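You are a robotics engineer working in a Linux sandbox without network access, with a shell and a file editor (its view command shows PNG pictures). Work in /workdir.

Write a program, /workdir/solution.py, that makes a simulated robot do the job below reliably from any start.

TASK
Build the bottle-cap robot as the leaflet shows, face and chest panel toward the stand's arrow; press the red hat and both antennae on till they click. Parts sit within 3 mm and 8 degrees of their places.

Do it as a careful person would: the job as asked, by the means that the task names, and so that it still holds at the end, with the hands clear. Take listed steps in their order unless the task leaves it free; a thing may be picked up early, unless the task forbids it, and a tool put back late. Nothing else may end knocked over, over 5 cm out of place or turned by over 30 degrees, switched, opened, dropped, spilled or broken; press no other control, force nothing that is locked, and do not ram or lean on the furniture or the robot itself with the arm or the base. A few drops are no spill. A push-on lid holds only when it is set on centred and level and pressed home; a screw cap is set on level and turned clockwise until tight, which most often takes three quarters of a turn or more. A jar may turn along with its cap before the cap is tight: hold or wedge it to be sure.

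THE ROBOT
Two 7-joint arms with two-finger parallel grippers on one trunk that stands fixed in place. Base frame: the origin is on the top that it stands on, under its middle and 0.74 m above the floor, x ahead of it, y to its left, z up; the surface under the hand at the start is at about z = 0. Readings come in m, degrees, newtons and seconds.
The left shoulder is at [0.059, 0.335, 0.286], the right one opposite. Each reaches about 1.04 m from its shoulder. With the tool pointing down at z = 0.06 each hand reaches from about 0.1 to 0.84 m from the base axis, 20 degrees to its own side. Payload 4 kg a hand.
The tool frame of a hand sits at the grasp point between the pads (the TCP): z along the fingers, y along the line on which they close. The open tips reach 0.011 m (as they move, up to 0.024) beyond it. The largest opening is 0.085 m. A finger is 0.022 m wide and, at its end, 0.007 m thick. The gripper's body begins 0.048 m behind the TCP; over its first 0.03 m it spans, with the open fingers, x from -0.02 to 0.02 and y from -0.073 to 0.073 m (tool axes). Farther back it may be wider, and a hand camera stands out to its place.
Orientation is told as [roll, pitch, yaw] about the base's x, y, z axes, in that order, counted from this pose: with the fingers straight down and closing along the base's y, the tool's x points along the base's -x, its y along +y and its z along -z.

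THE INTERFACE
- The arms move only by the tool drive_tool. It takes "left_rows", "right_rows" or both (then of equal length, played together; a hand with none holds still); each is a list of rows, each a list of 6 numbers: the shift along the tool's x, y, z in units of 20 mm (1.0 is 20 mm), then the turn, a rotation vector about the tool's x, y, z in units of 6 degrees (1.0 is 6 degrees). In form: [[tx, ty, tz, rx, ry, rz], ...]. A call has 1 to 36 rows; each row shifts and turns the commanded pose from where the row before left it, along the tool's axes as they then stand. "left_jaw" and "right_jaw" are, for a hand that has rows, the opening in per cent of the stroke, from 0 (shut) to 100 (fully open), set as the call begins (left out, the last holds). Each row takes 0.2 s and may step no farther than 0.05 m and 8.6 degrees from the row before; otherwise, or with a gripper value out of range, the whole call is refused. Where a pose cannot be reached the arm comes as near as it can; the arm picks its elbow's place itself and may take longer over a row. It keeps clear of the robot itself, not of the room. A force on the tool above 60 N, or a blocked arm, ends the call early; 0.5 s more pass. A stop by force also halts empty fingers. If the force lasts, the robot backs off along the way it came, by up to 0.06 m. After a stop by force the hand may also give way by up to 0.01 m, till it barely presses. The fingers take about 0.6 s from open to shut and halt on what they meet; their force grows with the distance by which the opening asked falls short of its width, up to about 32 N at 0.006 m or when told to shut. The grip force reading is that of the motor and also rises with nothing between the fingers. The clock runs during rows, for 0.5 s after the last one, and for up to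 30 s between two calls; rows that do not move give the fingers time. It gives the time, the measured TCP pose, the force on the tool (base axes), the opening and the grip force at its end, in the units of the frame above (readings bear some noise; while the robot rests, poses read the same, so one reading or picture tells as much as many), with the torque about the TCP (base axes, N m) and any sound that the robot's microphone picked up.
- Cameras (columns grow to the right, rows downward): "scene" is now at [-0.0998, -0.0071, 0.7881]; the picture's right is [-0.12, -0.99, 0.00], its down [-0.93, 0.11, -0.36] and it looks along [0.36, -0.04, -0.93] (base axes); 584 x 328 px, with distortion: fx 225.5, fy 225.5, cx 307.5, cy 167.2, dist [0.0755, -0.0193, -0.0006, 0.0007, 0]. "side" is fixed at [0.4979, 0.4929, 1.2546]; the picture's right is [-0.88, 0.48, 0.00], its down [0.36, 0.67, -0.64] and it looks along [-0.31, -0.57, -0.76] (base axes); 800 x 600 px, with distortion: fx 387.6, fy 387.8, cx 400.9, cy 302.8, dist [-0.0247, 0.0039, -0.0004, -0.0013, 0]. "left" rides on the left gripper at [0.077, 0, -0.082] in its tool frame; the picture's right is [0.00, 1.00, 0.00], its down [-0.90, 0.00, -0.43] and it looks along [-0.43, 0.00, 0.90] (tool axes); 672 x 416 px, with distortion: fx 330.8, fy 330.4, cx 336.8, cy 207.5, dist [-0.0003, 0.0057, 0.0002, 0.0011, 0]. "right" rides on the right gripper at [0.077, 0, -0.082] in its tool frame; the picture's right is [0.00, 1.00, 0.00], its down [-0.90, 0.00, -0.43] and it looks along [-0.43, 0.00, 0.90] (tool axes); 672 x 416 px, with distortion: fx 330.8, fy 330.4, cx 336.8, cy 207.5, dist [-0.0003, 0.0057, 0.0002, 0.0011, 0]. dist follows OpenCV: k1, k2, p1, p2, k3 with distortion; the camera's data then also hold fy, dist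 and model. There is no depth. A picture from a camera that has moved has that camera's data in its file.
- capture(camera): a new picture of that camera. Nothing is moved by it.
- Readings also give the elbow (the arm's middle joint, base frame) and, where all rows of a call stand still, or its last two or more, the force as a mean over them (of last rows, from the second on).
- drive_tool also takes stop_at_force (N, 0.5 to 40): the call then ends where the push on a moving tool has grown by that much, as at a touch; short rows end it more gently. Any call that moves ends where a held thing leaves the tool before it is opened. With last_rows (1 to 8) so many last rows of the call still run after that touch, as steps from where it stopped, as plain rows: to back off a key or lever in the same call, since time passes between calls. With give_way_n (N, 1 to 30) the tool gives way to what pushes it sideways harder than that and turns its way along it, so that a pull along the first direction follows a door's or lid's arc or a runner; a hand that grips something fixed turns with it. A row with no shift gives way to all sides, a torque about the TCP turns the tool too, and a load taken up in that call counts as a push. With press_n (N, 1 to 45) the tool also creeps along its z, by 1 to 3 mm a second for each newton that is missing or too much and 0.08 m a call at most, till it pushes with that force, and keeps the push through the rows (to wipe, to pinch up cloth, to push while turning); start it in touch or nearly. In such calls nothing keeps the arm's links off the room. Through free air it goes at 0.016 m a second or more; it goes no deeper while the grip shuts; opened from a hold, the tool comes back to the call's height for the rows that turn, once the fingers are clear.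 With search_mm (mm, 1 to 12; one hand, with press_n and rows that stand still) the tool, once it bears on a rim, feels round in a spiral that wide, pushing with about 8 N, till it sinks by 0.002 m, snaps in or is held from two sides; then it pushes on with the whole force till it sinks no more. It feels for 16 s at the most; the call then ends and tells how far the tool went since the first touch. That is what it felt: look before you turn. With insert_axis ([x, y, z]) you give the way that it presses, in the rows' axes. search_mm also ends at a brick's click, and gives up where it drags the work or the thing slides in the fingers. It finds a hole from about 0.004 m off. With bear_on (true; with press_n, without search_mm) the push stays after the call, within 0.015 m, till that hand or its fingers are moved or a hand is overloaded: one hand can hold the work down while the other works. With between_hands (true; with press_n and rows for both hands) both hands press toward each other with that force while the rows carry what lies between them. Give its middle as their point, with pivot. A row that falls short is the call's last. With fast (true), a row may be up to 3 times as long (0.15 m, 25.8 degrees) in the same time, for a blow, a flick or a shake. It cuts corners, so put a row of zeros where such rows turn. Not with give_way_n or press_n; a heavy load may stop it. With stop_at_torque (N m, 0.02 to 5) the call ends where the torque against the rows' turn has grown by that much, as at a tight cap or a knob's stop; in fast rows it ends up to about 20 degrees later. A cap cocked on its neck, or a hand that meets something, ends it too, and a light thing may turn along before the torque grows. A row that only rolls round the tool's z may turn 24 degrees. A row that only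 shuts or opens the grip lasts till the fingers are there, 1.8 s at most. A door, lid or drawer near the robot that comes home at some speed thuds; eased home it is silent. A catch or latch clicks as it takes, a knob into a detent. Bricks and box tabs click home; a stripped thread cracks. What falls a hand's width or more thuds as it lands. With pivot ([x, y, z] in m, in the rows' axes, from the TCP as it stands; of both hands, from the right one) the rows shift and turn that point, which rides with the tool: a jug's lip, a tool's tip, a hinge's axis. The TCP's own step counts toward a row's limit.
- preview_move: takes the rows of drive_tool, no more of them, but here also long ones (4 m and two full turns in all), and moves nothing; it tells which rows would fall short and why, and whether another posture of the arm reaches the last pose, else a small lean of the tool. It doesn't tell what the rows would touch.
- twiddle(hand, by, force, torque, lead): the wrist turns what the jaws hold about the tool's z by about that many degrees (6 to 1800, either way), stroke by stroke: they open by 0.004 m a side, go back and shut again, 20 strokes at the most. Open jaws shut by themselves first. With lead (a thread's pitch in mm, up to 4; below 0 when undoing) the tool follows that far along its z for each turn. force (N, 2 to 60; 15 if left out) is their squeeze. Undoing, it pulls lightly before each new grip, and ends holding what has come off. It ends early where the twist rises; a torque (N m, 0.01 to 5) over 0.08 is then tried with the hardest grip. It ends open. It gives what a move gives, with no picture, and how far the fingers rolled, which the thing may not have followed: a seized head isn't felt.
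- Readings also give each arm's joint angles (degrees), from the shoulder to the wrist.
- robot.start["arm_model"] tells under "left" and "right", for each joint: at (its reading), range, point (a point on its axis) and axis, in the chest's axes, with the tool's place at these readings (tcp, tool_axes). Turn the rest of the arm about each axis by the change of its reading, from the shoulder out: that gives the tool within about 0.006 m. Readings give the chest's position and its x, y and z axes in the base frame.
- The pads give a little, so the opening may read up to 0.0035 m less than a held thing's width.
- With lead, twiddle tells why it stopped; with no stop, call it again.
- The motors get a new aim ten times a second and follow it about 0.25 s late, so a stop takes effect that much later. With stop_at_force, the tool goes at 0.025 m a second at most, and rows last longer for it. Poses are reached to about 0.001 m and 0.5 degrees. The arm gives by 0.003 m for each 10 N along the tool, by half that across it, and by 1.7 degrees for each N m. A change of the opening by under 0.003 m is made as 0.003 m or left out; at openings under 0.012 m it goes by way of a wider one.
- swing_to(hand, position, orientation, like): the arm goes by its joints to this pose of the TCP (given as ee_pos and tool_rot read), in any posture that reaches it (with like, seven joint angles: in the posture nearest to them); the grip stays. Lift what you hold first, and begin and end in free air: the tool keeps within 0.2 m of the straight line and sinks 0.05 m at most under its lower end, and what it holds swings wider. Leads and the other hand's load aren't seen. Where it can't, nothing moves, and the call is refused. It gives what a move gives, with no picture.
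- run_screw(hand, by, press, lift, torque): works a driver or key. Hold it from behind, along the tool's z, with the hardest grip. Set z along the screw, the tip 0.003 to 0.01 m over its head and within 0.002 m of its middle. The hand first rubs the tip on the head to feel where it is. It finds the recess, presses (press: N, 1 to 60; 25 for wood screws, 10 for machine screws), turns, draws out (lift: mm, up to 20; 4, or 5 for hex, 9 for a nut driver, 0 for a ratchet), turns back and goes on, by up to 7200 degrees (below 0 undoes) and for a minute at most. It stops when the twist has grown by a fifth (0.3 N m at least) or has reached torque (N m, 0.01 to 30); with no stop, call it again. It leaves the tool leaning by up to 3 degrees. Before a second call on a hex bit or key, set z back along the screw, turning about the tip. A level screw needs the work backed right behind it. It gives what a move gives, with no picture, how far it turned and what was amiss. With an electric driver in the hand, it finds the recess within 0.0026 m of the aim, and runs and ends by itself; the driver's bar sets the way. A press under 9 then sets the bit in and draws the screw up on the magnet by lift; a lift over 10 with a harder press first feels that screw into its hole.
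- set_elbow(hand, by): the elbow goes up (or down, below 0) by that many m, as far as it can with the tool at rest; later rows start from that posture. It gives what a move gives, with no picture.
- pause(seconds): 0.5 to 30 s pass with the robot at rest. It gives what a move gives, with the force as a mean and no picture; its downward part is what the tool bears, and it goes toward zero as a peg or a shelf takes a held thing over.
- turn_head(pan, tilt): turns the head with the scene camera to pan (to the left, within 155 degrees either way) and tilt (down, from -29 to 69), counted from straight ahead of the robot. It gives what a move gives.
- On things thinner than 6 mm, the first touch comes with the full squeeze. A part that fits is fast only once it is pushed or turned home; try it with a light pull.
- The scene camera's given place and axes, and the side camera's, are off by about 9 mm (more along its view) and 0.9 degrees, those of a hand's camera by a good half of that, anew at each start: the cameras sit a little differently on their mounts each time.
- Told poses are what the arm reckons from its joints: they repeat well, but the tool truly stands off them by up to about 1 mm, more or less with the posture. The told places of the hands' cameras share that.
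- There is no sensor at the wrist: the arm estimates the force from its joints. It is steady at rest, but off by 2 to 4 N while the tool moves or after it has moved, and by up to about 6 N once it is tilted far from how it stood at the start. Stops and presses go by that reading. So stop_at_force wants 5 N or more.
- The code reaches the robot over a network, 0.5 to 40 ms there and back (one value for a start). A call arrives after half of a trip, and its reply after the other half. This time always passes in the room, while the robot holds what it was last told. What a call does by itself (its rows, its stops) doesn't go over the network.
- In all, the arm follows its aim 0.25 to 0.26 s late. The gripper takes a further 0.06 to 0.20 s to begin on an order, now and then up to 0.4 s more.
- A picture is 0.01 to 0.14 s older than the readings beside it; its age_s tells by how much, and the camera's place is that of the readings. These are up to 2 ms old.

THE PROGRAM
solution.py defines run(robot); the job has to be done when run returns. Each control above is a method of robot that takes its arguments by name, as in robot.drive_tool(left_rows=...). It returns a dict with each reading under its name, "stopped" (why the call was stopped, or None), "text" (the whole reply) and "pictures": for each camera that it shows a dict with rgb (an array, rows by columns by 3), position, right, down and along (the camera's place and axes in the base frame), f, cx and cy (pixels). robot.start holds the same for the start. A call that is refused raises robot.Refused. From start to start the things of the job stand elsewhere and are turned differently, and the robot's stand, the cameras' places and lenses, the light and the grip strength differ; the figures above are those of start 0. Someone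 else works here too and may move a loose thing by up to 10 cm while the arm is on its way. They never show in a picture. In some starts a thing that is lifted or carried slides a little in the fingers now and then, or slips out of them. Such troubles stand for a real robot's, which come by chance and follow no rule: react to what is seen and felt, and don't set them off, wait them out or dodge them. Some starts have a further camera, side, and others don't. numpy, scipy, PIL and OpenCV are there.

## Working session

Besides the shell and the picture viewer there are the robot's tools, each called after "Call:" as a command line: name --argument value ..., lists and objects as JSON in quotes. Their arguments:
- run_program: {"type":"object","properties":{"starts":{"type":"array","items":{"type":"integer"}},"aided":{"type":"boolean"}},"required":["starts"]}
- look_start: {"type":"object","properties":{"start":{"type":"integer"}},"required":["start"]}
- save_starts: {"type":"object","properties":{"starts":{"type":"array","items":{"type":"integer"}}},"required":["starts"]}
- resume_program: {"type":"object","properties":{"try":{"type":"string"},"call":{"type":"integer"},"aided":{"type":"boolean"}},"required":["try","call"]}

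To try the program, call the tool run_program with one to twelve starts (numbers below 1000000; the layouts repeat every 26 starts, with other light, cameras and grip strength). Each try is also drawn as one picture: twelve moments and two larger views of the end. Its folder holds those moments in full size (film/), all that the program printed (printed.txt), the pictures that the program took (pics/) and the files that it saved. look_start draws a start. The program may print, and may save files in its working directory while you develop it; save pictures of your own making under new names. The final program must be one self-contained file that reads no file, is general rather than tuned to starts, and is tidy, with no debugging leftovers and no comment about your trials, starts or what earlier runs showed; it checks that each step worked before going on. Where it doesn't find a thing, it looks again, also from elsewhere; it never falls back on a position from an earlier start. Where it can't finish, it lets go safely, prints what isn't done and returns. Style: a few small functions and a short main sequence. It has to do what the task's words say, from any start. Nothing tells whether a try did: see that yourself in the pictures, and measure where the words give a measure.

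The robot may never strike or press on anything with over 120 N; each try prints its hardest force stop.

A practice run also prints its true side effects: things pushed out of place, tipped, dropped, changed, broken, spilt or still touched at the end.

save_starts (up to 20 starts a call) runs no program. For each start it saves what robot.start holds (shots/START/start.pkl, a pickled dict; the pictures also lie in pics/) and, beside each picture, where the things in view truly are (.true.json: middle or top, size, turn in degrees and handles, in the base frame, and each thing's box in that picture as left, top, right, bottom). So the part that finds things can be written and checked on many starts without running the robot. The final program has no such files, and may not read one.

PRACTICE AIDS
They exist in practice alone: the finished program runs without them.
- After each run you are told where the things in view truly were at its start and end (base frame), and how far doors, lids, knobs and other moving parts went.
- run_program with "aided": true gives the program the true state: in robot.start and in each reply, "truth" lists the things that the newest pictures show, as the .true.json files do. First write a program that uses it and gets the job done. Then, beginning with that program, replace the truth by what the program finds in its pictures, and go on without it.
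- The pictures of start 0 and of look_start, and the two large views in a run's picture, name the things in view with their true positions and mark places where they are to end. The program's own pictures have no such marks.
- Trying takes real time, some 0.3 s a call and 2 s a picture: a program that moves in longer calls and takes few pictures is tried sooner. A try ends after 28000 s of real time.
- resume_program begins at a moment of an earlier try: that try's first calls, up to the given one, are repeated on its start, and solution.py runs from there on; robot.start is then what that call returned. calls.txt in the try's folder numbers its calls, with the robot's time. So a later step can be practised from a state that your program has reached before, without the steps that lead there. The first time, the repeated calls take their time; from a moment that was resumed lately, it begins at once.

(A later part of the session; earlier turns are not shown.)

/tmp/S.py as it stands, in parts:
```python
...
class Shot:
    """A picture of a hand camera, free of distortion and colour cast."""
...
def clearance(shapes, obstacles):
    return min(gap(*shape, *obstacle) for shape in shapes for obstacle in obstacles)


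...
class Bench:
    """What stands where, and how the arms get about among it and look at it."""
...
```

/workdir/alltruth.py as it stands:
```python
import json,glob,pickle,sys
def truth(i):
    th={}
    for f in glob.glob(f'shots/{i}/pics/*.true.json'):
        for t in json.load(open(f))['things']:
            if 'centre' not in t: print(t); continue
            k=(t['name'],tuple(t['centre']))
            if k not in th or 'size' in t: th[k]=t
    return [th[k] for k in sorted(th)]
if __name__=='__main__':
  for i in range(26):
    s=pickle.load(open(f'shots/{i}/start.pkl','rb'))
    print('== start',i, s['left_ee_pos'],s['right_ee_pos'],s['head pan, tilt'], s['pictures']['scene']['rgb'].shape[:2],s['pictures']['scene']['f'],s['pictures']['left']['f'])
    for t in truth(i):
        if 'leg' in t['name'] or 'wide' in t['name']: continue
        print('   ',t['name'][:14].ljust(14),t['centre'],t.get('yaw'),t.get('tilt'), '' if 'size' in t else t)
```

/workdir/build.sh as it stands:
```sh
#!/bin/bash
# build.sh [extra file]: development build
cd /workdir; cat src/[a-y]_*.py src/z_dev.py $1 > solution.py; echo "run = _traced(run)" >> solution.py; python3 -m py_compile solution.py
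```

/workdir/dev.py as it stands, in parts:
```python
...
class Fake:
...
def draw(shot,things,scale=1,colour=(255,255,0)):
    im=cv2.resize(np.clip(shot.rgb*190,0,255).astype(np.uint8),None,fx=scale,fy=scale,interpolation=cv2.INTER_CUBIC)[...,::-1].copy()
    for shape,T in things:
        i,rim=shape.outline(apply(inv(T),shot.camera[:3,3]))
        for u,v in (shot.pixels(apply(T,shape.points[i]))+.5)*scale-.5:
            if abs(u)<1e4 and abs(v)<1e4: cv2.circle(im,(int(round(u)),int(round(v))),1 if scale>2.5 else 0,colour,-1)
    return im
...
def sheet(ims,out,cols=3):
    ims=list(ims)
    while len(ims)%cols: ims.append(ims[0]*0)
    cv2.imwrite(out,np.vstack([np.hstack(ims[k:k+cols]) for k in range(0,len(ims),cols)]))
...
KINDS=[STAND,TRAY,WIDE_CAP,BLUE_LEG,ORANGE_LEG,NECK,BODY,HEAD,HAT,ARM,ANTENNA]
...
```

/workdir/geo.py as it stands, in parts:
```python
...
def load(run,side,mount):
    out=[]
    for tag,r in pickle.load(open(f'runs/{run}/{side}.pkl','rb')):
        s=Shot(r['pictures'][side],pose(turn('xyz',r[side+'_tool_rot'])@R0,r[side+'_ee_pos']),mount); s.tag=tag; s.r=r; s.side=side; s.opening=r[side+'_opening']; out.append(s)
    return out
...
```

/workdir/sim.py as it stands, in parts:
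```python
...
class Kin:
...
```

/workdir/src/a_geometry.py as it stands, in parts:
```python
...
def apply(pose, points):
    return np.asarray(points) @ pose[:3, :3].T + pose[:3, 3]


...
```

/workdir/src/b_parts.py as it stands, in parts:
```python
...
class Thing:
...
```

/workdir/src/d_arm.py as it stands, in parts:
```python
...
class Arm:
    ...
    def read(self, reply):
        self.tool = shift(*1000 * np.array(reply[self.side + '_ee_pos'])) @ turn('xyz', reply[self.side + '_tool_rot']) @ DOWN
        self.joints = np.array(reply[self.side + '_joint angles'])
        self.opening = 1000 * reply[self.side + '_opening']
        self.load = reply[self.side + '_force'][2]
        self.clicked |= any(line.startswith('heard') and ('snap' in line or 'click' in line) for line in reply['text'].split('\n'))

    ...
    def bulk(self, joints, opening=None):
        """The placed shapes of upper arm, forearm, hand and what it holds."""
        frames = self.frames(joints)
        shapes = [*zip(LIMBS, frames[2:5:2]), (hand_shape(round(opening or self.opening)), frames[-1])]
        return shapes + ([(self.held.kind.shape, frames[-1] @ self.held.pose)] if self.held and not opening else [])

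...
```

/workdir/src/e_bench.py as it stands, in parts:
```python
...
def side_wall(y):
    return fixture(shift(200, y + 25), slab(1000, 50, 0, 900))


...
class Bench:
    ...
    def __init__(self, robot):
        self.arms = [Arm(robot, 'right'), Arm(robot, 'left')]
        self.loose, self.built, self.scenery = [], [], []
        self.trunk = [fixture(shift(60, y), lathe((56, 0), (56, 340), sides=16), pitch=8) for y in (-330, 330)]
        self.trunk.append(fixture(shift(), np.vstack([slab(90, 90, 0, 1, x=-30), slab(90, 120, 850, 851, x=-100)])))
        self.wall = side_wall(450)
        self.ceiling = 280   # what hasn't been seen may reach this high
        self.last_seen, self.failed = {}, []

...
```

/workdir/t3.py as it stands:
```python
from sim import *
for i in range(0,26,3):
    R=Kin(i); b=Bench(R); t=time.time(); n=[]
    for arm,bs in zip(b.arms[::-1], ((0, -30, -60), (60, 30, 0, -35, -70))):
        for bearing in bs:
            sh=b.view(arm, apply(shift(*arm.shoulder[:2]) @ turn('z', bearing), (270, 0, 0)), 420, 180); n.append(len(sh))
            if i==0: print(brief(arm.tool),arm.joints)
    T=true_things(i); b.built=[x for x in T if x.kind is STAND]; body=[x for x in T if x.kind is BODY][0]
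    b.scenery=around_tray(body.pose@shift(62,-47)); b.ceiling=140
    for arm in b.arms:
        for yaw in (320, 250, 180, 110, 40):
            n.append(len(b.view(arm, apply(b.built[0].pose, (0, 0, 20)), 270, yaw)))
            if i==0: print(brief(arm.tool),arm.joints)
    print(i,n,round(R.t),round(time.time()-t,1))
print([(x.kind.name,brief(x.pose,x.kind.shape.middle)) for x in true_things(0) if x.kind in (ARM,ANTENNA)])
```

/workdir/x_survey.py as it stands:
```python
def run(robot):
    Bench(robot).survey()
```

```bash
cd /workdir && sed -i 's/        self.wall = side_wall(450)/        self.wall = side_wall(max(450, self.arms[1].tool[1, 3] + 130))/' src/e_bench.py && sed -i 's/range(0,26,3)/range(1,26)/' t3.py && python3 t3.py && ./build.sh x_survey.py
```

```text
1 [1, 1, 1, 1, 1, 1, 1, 1, 1, 1, 1, 1, 1, 1, 1, 1, 1, 1] 117 1.0
2 [1, 1, 1, 1, 1, 1, 1, 1, 1, 1, 1, 1, 1, 1, 1, 1, 1, 1] 121 1.0
3 [1, 1, 1, 1, 1, 1, 1, 1, 1, 1, 1, 1, 1, 1, 1, 1, 1, 1] 118 1.1
4 [1, 1, 1, 1, 1, 1, 1, 1, 1, 1, 1, 1, 1, 1, 1, 1, 1, 1] 118 1.0
5 [1, 1, 1, 1, 1, 1, 1, 1, 1, 1, 1, 1, 1, 1, 1, 1, 1, 1] 124 1.3
6 [1, 1, 1, 1, 1, 1, 1, 1, 1, 1, 1, 1, 1, 1, 1, 1, 1, 1] 120 1.1
7 [1, 1, 1, 1, 1, 1, 1, 1, 1, 1, 1, 1, 1, 1, 1, 1, 1, 1] 120 1.2
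8 [1, 1, 1, 1, 1, 1, 1, 1, 1, 1, 1, 1, 1, 1, 1, 1, 1, 1] 121 1.1
9 [1, 1, 1, 1, 1, 1, 1, 1, 1, 1, 1, 1, 1, 1, 1, 1, 1, 1] 121 1.1
10 [1, 1, 1, 1, 1, 1, 1, 1, 1, 1, 1, 1, 1, 1, 1, 1, 1, 1] 119 1.1
11 [1, 1, 1, 1, 1, 1, 1, 1, 1, 1, 1, 1, 1, 1, 1, 1, 1, 1] 120 1.1
12 [1, 1, 1, 1, 1, 1, 1, 1, 1, 1, 1, 1, 1, 1, 1, 1, 1, 1] 118 1.0Traceback (most recent call last):
  File "/workdir/t3.py", line 6, in <module>
    sh=b.view(arm, apply(shift(*arm.shoulder[:2]) @ turn('z', bearing), (270, 0, 0)), 420, 180); n.append(len(sh))
  File "/tmp/S.py", line 779, in view
    return self.look_from(arm, options)
           ~~~~~~~~~~~~~~^^^^^^^^^^^^^^
  File "/tmp/S.py", line 767, in look_from
    self.go(self.use(arm), tool)
    ~~~~~~~^^^^^^^^^^^^^^^^^^^^^
  File "/tmp/S.py", line 754, in go
    start, end = self.route(arm, goal, obstacles)
                 ~~~~~~~~~~^^^^^^^^^^^^^^^^^^^^^^
  File "/tmp/S.py", line 745, in route
    raise Snag(f'the {arm.side} arm has no free way')
S.Snag: the left arm has no free way
```

```bash
cd /workdir && cat > t4.py <<'EOF'
from sim import *
for i in range(26):
    R=Kin(i); b=Bench(R); l,r=b.arms[1],b.arms[0]
    print(i,l.tool[:3,3],r.tool[:3,3],l.joints,round(clearance(l.bulk(l.joints),r.bulk(r.joints)),1),round(clearance(l.bulk(l.joints)[1:],[(b.wall.kind.shape,b.wall.pose)])))
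EOF
python3 t4.py
```

```text
0 [422.6 181.  295.6] [ 436.9 -143.4  260.2] [ -8.4  16.5 -40.   93.5  10.9  73.9 146.6] 20 20
1 [540.7  55.  319. ] [ 512.6 -436.2  332.1] [ 19.1  36.6 -23.2  55.4  13.6  90.3 142. ] 20 20
2 [539.7  60.  290.6] [ 513.4 -484.   269.9] [ 16.7  36.9 -25.9  60.8  15.2  85.3 140.8] 20 20
3 [375.7 -15.9 257.3] [ 422.8 -622.3  286.3] [ 45.   24.2  -3.6  85.1   1.6  70.8 131.2] 20 20
4 [371.8 -58.  242.2] [ 455.2 -597.6  299. ] [ 41.2  29.7 -16.1  80.2   8.4  71.3 122. ] 20 20
5 [400.7 227.8 299.9] [ 430.6 -162.8  305.6] [-40.5  26.6 -82.6  98.3  27.   79.2 133.2] 20 -22
6 [541.  -51.6 291.2] [ 421.2 -623.4  273.9] [ 34.9  46.  -10.3  40.5   7.4  93.8 138.4] 20 20
7 [483.3 248.6 339.4] [450.8 -91.1 302.1] [-23.6  24.3 -53.3  79.7  19.3  85.5 151.3] 20 5
8 [375.7  -0.4 256.8] [ 450.  -436.2  247.6] [ 43.3  22.8  -4.   87.3   1.6  70.  132.4] 20 20
9 [540.9 -51.9 290.6] [ 449.4 -603.3  249.8] [ 39.5  45.4   3.6  41.   -2.6  93.6 142.9] 20 20
10 [376.5  -7.1 263.1] [ 438.5 -488.4  263.3] [ 34.2  24.4 -18.7  85.1   8.   71.9 126.2] 20 20
11 [511.3 363.9 287.2] [ 448.6 -101.8  299.4] [  21.5   23.    38.6   85.6  -14.5   76.4 -161.8] 20 20
12 [544.  -18.3 294.2] [ 398.4 -484.   311.3] [ 30.2  42.8 -14.3  46.7   9.7  91.3 139.3] 20 20
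13 [461.2 287.5 302.3] [ 447.3 -106.7  294. ] [-39.3  27.7 -69.1  90.   26.1  80.5 147.9] 20 -23
14 [435.5 325.5 311.5] [452.7 -80.5 318.8] [-53.1  31.7 -85.3  93.4  31.8  84.5 145.2] 20 -25
15 [461.2 287.8 337.9] [ 433.4 -152.7  246.2] [-35.4  22.1 -60.3  84.9  19.2  84.  155. ] 20 -18
16 [465.8 280.9 286.2] [ 446.1 -110.4  271.3] [-38.8  31.3 -72.4  91.4  30.2  79.7 143.3] 20 -25
17 [372.  -56.3 246.8] [ 210.2 -781.3  281.7] [ 47.   28.4  -6.3  80.3   3.2  71.4 126.5] 20 20
18 [374.6 -36.3 254.2] [ 478.  -596.1  244.1] [ 47.   26.1  -3.4  82.5   1.6  71.3 129.5] 20 20
19 [376.4  -0.2 350.9] [ 511.  -429.9  332.9] [ 45.7  19.9  -0.5  74.    0.2  86.  133.8] 20 20
20 [371.7 -58.  247.4] [ 476.9 -581.8  264.3] [ 48.7  28.4  -3.8  80.1   1.9  71.5 127.4] 20 20
21 [538.5 -74.  292.1] [ 474.  -583.9  260. ] [ 35.6  49.1 -15.8  34.9  11.9  96.9 135.4] 20 20
22 [375.8 -17.4 260.4] [ 417.2 -584.6  260. ] [ 42.7  24.3  -7.3  84.4   3.1  71.4 129.8] 20 20
23 [375.8 -17.9 268.9] [ 464.7 -592.2  246. ] [ 35.1  25.2 -19.1  82.9   8.3  73.4 125.1] 20 20
24 [506.1 370.  263.8] [537.1 -81.6 286.6] [  33.9   29.4   61.5   90.   -26.4   76.4 -149.1] 20 20
25 [543.   -1.  346.9] [ 439.5 -465.8  258.2] [ 32.1  41.2  -6.2  39.1   4.1  99.8 143.8] 20 20
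```

```bash
cd /workdir && python3 - <<'EOF'
p='src/e_bench.py'; s=open(p).read()
s=s.replace("        self.wall = side_wall(max(450, self.arms[1].tool[1, 3] + 130))\n",
"        left = self.arms[1]\n        self.wall = side_wall(max(450, *[apply(pose, shape.corners)[:, 1].max() + 30 for shape, pose in left.bulk(left.joints)]))\n")
open(p,'w').write(s)
EOF
sed -i 's/range(1,26)/range(13,26)/' t3.py; python3 t3.py && ./build.sh x_survey.py
```

```text
13 [1, 1, 1, 1, 1, 1, 1, 1, 1, 1, 1, 1, 1, 1, 1, 1, 1, 1] 123 1.2
14 [1, 1, 1, 1, 1, 1, 1, 1, 1, 1, 1, 1, 1, 1, 1, 1, 1, 1] 123 1.3
15 [1, 1, 1, 1, 1, 1, 1, 1, 1, 1, 1, 1, 1, 1, 1, 1, 1, 1] 123 1.1
Traceback (most recent call last):
  File "/workdir/t3.py", line 6, in <module>
    sh=b.view(arm, apply(shift(*arm.shoulder[:2]) @ turn('z', bearing), (270, 0, 0)), 420, 180); n.append(len(sh))
  File "/tmp/S.py", line 780, in view
    return self.look_from(arm, options)
           ~~~~~~~~~~~~~~^^^^^^^^^^^^^^
  File "/tmp/S.py", line 768, in look_from
    self.go(self.use(arm), tool)
    ~~~~~~~^^^^^^^^^^^^^^^^^^^^^
  File "/tmp/S.py", line 755, in go
    start, end = self.route(arm, goal, obstacles)
                 ~~~~~~~~~~^^^^^^^^^^^^^^^^^^^^^^
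  File "/tmp/S.py", line 746, in route
    raise Snag(f'the {arm.side} arm has no free way')
S.Snag: the left arm has no free way
```

Call:
run_program --starts '[13,4,23,21]'

```text
start 13: the program ran to its end; ended at 9 s after 3 calls; force stops 0; side effects: none; picture: runs/009_start13/film.png
truly, at the start (base frame, m): robot stand middle [0.213, 0.046, 0.051], turned -19.0 degrees; wide bottle cap middle [0.333, 0.196, 0.011], turned -90.0 degrees; blue leg piece middle [0.235, 0.192, 0.016], turned -90.0 degrees; orange leg piece middle [0.237, 0.402, 0.016], turned -90.0 degrees; robot arm middle [0.229, -0.15, 0.035], turned -90.0 degrees; wide bottle cap middle [0.334, 0.276, 0.011], turned -90.0 degrees; blue leg piece middle [0.236, 0.332, 0.016], turned -90.0 degrees; orange leg piece middle [0.236, 0.262, 0.016], turned -90.0 degrees; robot arm middle [0.16, -0.27, 0.017], turned -38.0 degrees; robot body middle [0.332, -0.203, 0.067], turned -90.0 degrees; bottle cap middle [0.334, 0.366, 0.01], turned -90.0 degrees; robot head middle [0.332, -0.35, 0.024], turned -90.0 degrees; antenna middle [0.223, -0.351, 0.01], turned 54.0 degrees; antenna middle [0.277, -0.247, 0.01], turned -167.0 degrees; toothpaste cap middle [0.092, -0.257, 0.009], turned 18.0 degrees; robot leaflet middle [0.539, -0.215, 0.133], turned -94.0 degrees
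truly, at the end (base frame, m): robot stand middle [0.213, 0.046, 0.051], turned -19.0 degrees; wide bottle cap middle [0.333, 0.196, 0.011], turned -90.0 degrees; blue leg piece middle [0.235, 0.192, 0.016], turned -90.0 degrees; orange leg piece middle [0.237, 0.402, 0.016], turned -90.0 degrees; robot arm middle [0.229, -0.15, 0.035], turned -90.0 degrees; wide bottle cap middle [0.334, 0.276, 0.011], turned -90.0 degrees; blue leg piece middle [0.236, 0.332, 0.016], turned -90.0 degrees; orange leg piece middle [0.236, 0.262, 0.016], turned -90.0 degrees; robot arm middle [0.16, -0.27, 0.017], turned -38.0 degrees; robot body middle [0.332, -0.203, 0.067], turned -90.0 degrees; bottle cap middle [0.334, 0.366, 0.01], turned -90.0 degrees; robot head middle [0.332, -0.35, 0.024], turned -90.0 degrees; antenna middle [0.223, -0.351, 0.01], turned 54.0 degrees; antenna middle [0.277, -0.247, 0.01], turned -167.0 degrees; toothpaste cap middle [0.092, -0.257, 0.009], turned 18.0 degrees; teal painting t-shirt middle [0.513, 0.12, 0.037], its own corners (two of the hem, then the upper outer ends) [[0.433, 0.121, 0.002], [0.507, 0.132, 0.001], [0.562, 0.027, 0.001], [0.459, 0.203, 0.001]], the middle of its top edge [0.597, 0.107, 0.005], 19% lying open
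[3 10s] SNAG the left arm has no free way
Traceback (most recent call last):
  File "solution.py", line 916, in run
    try: job(spy)
         ~~~^^^^^
  File "solution.py", line 922, in run
    Bench(robot).survey()
    ~~~~~~~~~~~~~~~~~~~^^
  File "solution.py", line 880, in new
    r = old(*a, **k)
  File "solution.py", line 847, in survey
    shots += self.view(arm, apply(shift(*arm.shoulder[:2]) @ turn('z', bearing), (270, 0, 0)), 420, 180)
             ~~~~~~~~~^^^^^^^^^^^^^^^^^^^^^^^^^^^^^^^^^^^^^^^^^^^^^^^^^^^^^^^^^^^^^^^^^^^^^^^^^^^^^^^^^^
  File "solution.py", line 779, in view
    return self.look_from(arm, options)
           ~~~~~~~~~~~~~~^^^^^^^^^^^^^^
  File "solution.py", line 767, in look_from
    self.go(self.use(arm), tool)
    ~~~~~~~^^^^^^^^^^^^^^^^^^^^^
  File "solution.py", line 754, in go
    start, end = self.route(arm, goal, obstacles)
                 ~~~~~~~~~~^^^^^^^^^^^^^^^^^^^^^^
  File "solution.py", line 745, in route
    raise Snag(f'the {arm.side} arm has no free way')
<run_path>.Snag: the left arm has no free way

[3 10s] END cpu 0 pictures 0

start 4: the program ran to its end; ended at 122 s after 65 calls; force stops 0; side effects: none; picture: runs/009_start4/film.png
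truly, at the start (base frame, m): robot stand middle [0.271, -0.184, 0.051], turned 164.0 degrees; wide bottle cap middle [0.309, -0.014, 0.011], turned -84.0 degrees; blue leg piece middle [0.212, -0.028, 0.016], turned -84.0 degrees; orange leg piece middle [0.191, 0.181, 0.016], turned -84.0 degrees; robot arm middle [0.229, -0.35, 0.035], turned -90.0 degrees; wide bottle cap middle [0.301, 0.066, 0.011], turned -84.0 degrees; blue leg piece middle [0.198, 0.111, 0.016], turned -84.0 degrees; orange leg piece middle [0.205, 0.042, 0.016], turned -84.0 degrees; robot arm middle [0.25, -0.589, 0.014], turned -104.0 degrees; robot body middle [0.332, -0.403, 0.067], turned -90.0 degrees; bottle cap middle [0.292, 0.156, 0.01], turned -84.0 degrees; robot head middle [0.332, -0.55, 0.024], turned -90.0 degrees; antenna middle [0.112, -0.611, 0.006], turned 129.0 degrees; teal painting t-shirt middle [0.513, -0.08, 0.037], its own corners (two of the hem, then the upper outer ends) [[0.433, -0.079, 0.002], [0.507, -0.068, 0.001], [0.562, -0.173, 0.001], [0.459, 0.003, 0.001]], the middle of its top edge [0.597, -0.093, 0.005], 19% lying open; robot leaflet middle [0.558, -0.433, 0.133], turned -96.0 degrees; grey parts tray middle [0.251, 0.081, 0.007], turned -84.0 degrees
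truly, at the end (base frame, m): robot stand middle [0.271, -0.184, 0.051], turned 164.0 degrees; wide bottle cap middle [0.309, -0.014, 0.011], turned -84.0 degrees; blue leg piece middle [0.212, -0.028, 0.016], turned -84.0 degrees; orange leg piece middle [0.191, 0.181, 0.016], turned -84.0 degrees; robot arm middle [0.229, -0.35, 0.035], turned -90.0 degrees; wide bottle cap middle [0.301, 0.066, 0.011], turned -84.0 degrees; blue leg piece middle [0.198, 0.111, 0.016], turned -84.0 degrees; orange leg piece middle [0.205, 0.042, 0.016], turned -84.0 degrees; robot arm middle [0.25, -0.589, 0.014], turned -104.0 degrees; robot body middle [0.332, -0.403, 0.067], turned -90.0 degrees; bottle cap middle [0.292, 0.156, 0.01], turned -84.0 degrees; robot head middle [0.332, -0.55, 0.024], turned -90.0 degrees; antenna middle [0.225, -0.547, 0.01], turned 36.0 degrees; grey parts tray middle [0.251, 0.081, 0.007], turned -84.0 degrees; teal painting t-shirt middle [0.513, -0.08, 0.037], its own corners (two of the hem, then the upper outer ends) [[0.433, -0.079, 0.002], [0.507, -0.068, 0.001], [0.562, -0.173, 0.001], [0.459, 0.003, 0.001]], the middle of its top edge [0.597, -0.093, 0.005], 19% lying open; beige parts tray middle [0.284, -0.465, 0.014], turned -90.0 degrees
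[47 82s] calibrated right 5 [ 77.98  -1.95 -74.12] stand [ 270.6 -183.2    0. ] yaw 164.4 tilt 0.1
[65 122s] calibrated left 5 [ 75.84   0.36 -85.6 ] stand [ 270.5 -183.5   -0. ] yaw 163.7 tilt 0.3
[65 122s] review [0, 1, 2, 3, 4, 5, 6, 7, 8, 9, 10, 11, 12, 13, 14, 15, 16, 17] None missing []
       body [ 334.  -403.7   67.5] yaw -89.8 tilt 0.7 sup 0.49/1829
       head [ 333.8 -550.5   24.3] yaw -89.7 tilt 0.2 sup 0.60/398
       arm [ 252.  -591.    14.7] yaw 161.2 tilt 79.4 sup 0.74/182
       arm [ 229.7 -351.6   34. ] yaw -22.7 tilt 0.0 sup 0.38/756
       wide cap [308.4 -11.8  10.2] yaw 4.3 tilt 0.0 sup 0.54/181
       wide cap [308.3 -13.5  11.3] yaw 1.7 tilt 0.1 sup 0.56/632
       blue leg piece [210.3 -26.4  14.9] yaw 0.9 tilt 0.1 sup 0.63/695
       blue leg piece [196.5 111.5  16. ] yaw 6.6 tilt 0.0 sup 0.58/259
       orange leg piece [204.1  41.8  16.6] yaw -13.9 tilt 0.1 sup 0.61/239
       orange leg piece [204.1  41.7  16.5] yaw 18.5 tilt 0.1 sup 0.64/240
       neck cap [292.2 154.9  10.7] yaw 1.1 tilt 0.0 sup 0.64/167
       hat [ 159.5 -531.5    9.4] yaw 1.9 tilt 0.0 sup 0.69/60
       antenna [ 112.5 -613.7    5.4] yaw 40.8 tilt 89.8 sup 0.83/18
       antenna [ 112.6 -613.6    5.4] yaw 40.1 tilt 88.2 sup 0.90/17
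[65 122s] tray [ 285.9 -466.     0. ] yaw -89.4 tilt 0.0
[65 122s] END cpu 39 pictures 18

start 23: the program ran to its end; ended at 122 s after 66 calls; force stops 0; side effects: none; picture: runs/009_start23/film.png
truly, at the start (base frame, m): robot stand middle [0.282, -0.188, 0.051], turned -91.0 degrees; wide bottle cap middle [0.271, -0.004, 0.011], turned -107.0 degrees; blue leg piece middle [0.176, 0.021, 0.016], turned -107.0 degrees; orange leg piece middle [0.239, 0.221, 0.016], turned -107.0 degrees; robot arm middle [0.229, -0.35, 0.035], turned -90.0 degrees; wide bottle cap middle [0.295, 0.073, 0.011], turned -107.0 degrees; blue leg piece middle [0.218, 0.154, 0.016], turned -107.0 degrees; orange leg piece middle [0.197, 0.088, 0.016], turned -107.0 degrees; robot arm middle [0.181, -0.577, 0.02], turned 94.0 degrees; robot body middle [0.332, -0.403, 0.067], turned -90.0 degrees; bottle cap middle [0.322, 0.158, 0.01], turned -107.0 degrees; robot head middle [0.332, -0.55, 0.024], turned -90.0 degrees; robot leaflet middle [0.548, -0.473, 0.133], turned -86.0 degrees; teal painting t-shirt middle [0.513, -0.08, 0.037], its own corners (two of the hem, then the upper outer ends) [[0.433, -0.079, 0.002], [0.507, -0.068, 0.001], [0.562, -0.173, 0.001], [0.459, 0.003, 0.001]], the middle of its top edge [0.597, -0.093, 0.005], 19% lying open; grey parts tray middle [0.255, 0.106, 0.007], turned -107.0 degrees; beige parts tray middle [0.284, -0.465, 0.014], turned -90.0 degrees
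truly, at the end (base frame, m): robot stand middle [0.282, -0.188, 0.051], turned -91.0 degrees; wide bottle cap middle [0.271, -0.004, 0.011], turned -107.0 degrees; blue leg piece middle [0.176, 0.021, 0.016], turned -107.0 degrees; orange leg piece middle [0.239, 0.221, 0.016], turned -107.0 degrees; robot arm middle [0.229, -0.35, 0.035], turned -90.0 degrees; wide bottle cap middle [0.295, 0.073, 0.011], turned -107.0 degrees; blue leg piece middle [0.218, 0.154, 0.016], turned -107.0 degrees; orange leg piece middle [0.197, 0.088, 0.016], turned -107.0 degrees; robot arm middle [0.181, -0.577, 0.02], turned 94.0 degrees; robot body middle [0.332, -0.403, 0.067], turned -90.0 degrees; bottle cap middle [0.322, 0.158, 0.01], turned -107.0 degrees; robot head middle [0.332, -0.55, 0.024], turned -90.0 degrees; antenna middle [0.228, -0.489, 0.01], turned -114.0 degrees; antenna middle [0.139, -0.448, 0.006], turned -24.0 degrees; toothpaste cap middle [0.272, -0.437, 0.013], turned -100.0 degrees; teal painting t-shirt middle [0.513, -0.08, 0.037], its own corners (two of the hem, then the upper outer ends) [[0.433, -0.079, 0.002], [0.507, -0.068, 0.001], [0.562, -0.173, 0.001], [0.459, 0.003, 0.001]], the middle of its top edge [0.597, -0.093, 0.005], 19% lying open
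[48 83s] calibrated right 5 [ 81.78  -3.22 -86.8 ] stand [ 282.6 -188.    -0. ] yaw -91.6 tilt 0.3
[66 122s] calibrated left 5 [ 70.44  -0.96 -78.37] stand [ 281.6 -187.8    0. ] yaw -90.9 tilt 0.1
[66 122s] review [0, 1, 2, 3, 4, 5, 6, 7, 8, 9, 10, 11, 12, 13, 14, 15, 16, 17] None missing []
       body [ 331.3 -404.6   66.5] yaw -91.0 tilt 0.3 sup 0.47/1790
       head [ 332.9 -551.4   23.7] yaw -90.7 tilt 0.2 sup 0.57/402
       arm [ 227.9 -351.3   33.6] yaw -2.3 tilt 0.0 sup 0.37/136
       arm [ 228.2 -350.9   33.9] yaw 6.7 tilt 0.1 sup 0.45/313
       wide cap [272.2  -3.7  11.7] yaw -0.6 tilt 0.0 sup 0.56/502
       wide cap [273.3  -2.1  10. ] yaw -2.0 tilt 0.1 sup 0.47/185
       blue leg piece [177.8  24.2  14.4] yaw 17.6 tilt 0.1 sup 0.54/481
       blue leg piece [218.4 153.6  16.2] yaw 3.7 tilt 0.0 sup 0.56/157
       orange leg piece [239.2 220.5  16.1] yaw 0.2 tilt 0.0 sup 0.90/103
       orange leg piece [197.5  87.6  16.4] yaw 12.8 tilt 0.1 sup 0.52/277
       neck cap [322.6 158.    9.8] yaw -1.2 tilt 0.0 sup 0.68/161
       hat [ 271.2 -442.3    8.9] yaw -2.2 tilt 0.0 sup 0.69/118
       antenna [ 228.8 -489.4    9.5] yaw 155.9 tilt 89.0 sup 0.65/46
       antenna [ 228.8 -489.4    9.5] yaw 156.2 tilt 89.3 sup 0.63/42
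[66 122s] tray [ 284.8 -465.6    0. ] yaw -90.3 tilt 0.0
[66 122s] END cpu 38 pictures 18

start 21: the program ran to its end; ended at 130 s after 73 calls; force stops 0; side effects: none; picture: runs/009_start21/film.png
truly, at the start (base frame, m): robot stand middle [0.345, -0.184, 0.051], turned -76.0 degrees; wide bottle cap middle [0.309, -0.004, 0.011], turned -98.0 degrees; blue leg piece middle [0.211, 0.006, 0.016], turned -98.0 degrees; orange leg piece middle [0.241, 0.213, 0.016], turned -98.0 degrees; robot arm middle [0.229, -0.35, 0.035], turned -90.0 degrees; wide bottle cap middle [0.32, 0.075, 0.011], turned -98.0 degrees; blue leg piece middle [0.231, 0.144, 0.016], turned -98.0 degrees; orange leg piece middle [0.221, 0.075, 0.016], turned -98.0 degrees; robot body middle [0.332, -0.403, 0.067], turned -90.0 degrees; bottle cap middle [0.333, 0.165, 0.01], turned -98.0 degrees; robot head middle [0.332, -0.55, 0.024], turned -90.0 degrees; antenna middle [0.265, -0.563, 0.01], turned -9.0 degrees; robot leaflet middle [0.549, -0.415, 0.133], turned -95.0 degrees; teal painting t-shirt middle [0.513, -0.08, 0.037], its own corners (two of the hem, then the upper outer ends) [[0.433, -0.079, 0.002], [0.507, -0.068, 0.001], [0.562, -0.173, 0.001], [0.459, 0.003, 0.001]], the middle of its top edge [0.597, -0.093, 0.005], 19% lying open; beige parts tray middle [0.284, -0.465, 0.014], turned -90.0 degrees; grey parts tray middle [0.276, 0.102, 0.007], turned -98.0 degrees
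truly, at the end (base frame, m): robot stand middle [0.345, -0.184, 0.051], turned -76.0 degrees; wide bottle cap middle [0.309, -0.004, 0.011], turned -98.0 degrees; blue leg piece middle [0.211, 0.006, 0.016], turned -98.0 degrees; orange leg piece middle [0.241, 0.213, 0.016], turned -98.0 degrees; robot arm middle [0.229, -0.35, 0.035], turned -90.0 degrees; wide bottle cap middle [0.32, 0.075, 0.011], turned -98.0 degrees; blue leg piece middle [0.231, 0.144, 0.016], turned -98.0 degrees; orange leg piece middle [0.221, 0.075, 0.016], turned -98.0 degrees; robot body middle [0.332, -0.403, 0.067], turned -90.0 degrees; bottle cap middle [0.333, 0.165, 0.01], turned -98.0 degrees; robot head middle [0.332, -0.55, 0.024], turned -90.0 degrees; antenna middle [0.265, -0.563, 0.01], turned -9.0 degrees; antenna middle [0.272, -0.601, 0.01], turned -95.0 degrees; teal painting t-shirt middle [0.513, -0.08, 0.037], its own corners (two of the hem, then the upper outer ends) [[0.433, -0.079, 0.002], [0.507, -0.068, 0.001], [0.562, -0.173, 0.001], [0.459, 0.003, 0.001]], the middle of its top edge [0.597, -0.093, 0.005], 19% lying open; grey parts tray middle [0.276, 0.102, 0.007], turned -98.0 degrees; beige parts tray middle [0.284, -0.465, 0.014], turned -90.0 degrees
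[49 85s] calibrated right 5 [ 76.93   2.54 -86.87] stand [ 344.4 -184.1   -0. ] yaw -75.0 tilt 0.1
[73 130s] calibrated left 5 [ 78.34   1.1  -85.68] stand [ 344.7 -184.2   -0. ] yaw -75.7 tilt 0.0
[73 130s] review [0, 1, 2, 3, 4, 5, 6, 7, 8, 9, 10, 11, 12, 13, 14, 15, 16, 17] None missing ['hat']
       body [ 332.6 -403.8   67.8] yaw -89.8 tilt 0.2 sup 0.49/1826
       head [ 150.5 -376.7   26.9] yaw -88.2 tilt 0.0 sup 0.19/543
       arm [ 166.6 -481.9   19.6] yaw 154.2 tilt 104.3 sup 0.65/88
       arm [ 166.3 -481.6   19.2] yaw 154.6 tilt 103.8 sup 0.66/71
       wide cap [307.6  -3.   10.9] yaw 3.4 tilt 0.0 sup 0.58/652
       wide cap [319.3  76.   11.8] yaw -4.6 tilt 0.0 sup 0.50/397
       blue leg piece [210.3   4.9  16.7] yaw 1.8 tilt 0.0 sup 0.68/222
       blue leg piece [210.3   4.9  16.7] yaw 2.0 tilt 0.1 sup 0.68/227
       orange leg piece [220.6  75.1  16.6] yaw 11.2 tilt 0.1 sup 0.63/166
       orange leg piece [220.5  75.   16.8] yaw -6.2 tilt 0.0 sup 0.65/185
       neck cap [334.5 164.1   9.9] yaw -2.2 tilt 0.0 sup 0.71/137
       antenna [ 274.1 -602.5   10.3] yaw 176.7 tilt 93.1 sup 0.58/44
       antenna [ 274.2 -602.7    9.9] yaw 175.1 tilt 88.9 sup 0.59/42
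[73 130s] tray [ 286.  -465.8    0. ] yaw -89.4 tilt 0.0
[73 130s] END cpu 38 pictures 18
```

```bash
cd /workdir && ls -la runs/009_start21 && cat >> dev.py <<'EOF'
BYNAME={k.name:k for k in KINDS}
def things_of(l): return [Thing(BYNAME[n],p) for n,p in l]
class Log:
    def __init__(s,name):
        s.dir=sorted(glob.glob('/workdir/runs/%s*'%name))[-1]; d=pickle.load(open(s.dir+'/log.pkl','rb')); s.d=d; s.e=d['shots']; s.trace=d['trace']
        s.no=int(s.dir.split('start')[-1]); s.start=pickle.load(open('/workdir/shots/%d/start.pkl'%(s.no%26),'rb'))
        s.bench=Bench(Fake(s.start)); s.arms={a.side:a for a in s.bench.arms}
        for e in s.e: s.arms[e['side']].mount=e['mount']
        s.cache={}
    def shot(s,n):
        if n not in s.cache:
            e=s.e[n]; a=s.arms[e['side']]; a.tool=e['tool']; a.opening=e['opening']; a.casts=e['casts']; a.held=(things_of(e['held']) or [None])[0]
            s.cache[n]=Shot(dict(e['pic'],rgb=cv2.imdecode(e['pic']['png'],1)),a); a.held=None
        return s.cache[n]
    def state(s,n): s.bench.loose=things_of(s.e[n]['loose']); s.bench.built=things_of(s.e[n]['built']); return s.bench
EOF
cat > t5.py <<'EOF'
from dev import *
L=Log('009_start21')
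sheet([draw(L.shot(n),[],.85)[::-1,::-1] for n in (0,1,2,3,4,5,6,7,8,10,12,15)],'v/a.png',3)
EOF
python3 t5.py
```

```text
total 8836
drwxr-xr-x  4 agent agent    4096 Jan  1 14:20 .
drwxr-xr-x 12 agent agent    4096 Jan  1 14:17 ..
-rw-r--r--  1 agent agent    1341 Jan  1  1970 calls.txt
drwxr-xr-x  2 agent agent    4096 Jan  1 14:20 film
-rw-r--r--  1 agent agent 1141772 Jan  1  1970 film.png
-rw-r--r--  1 agent agent 7828424 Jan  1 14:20 log.pkl
drwxr-xr-x  2 agent agent    4096 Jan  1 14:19 pics
-rw-r--r--  1 agent agent    1292 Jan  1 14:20 printed.txt
-rw-r--r--  1 agent agent   46609 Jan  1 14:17 solution.py
```

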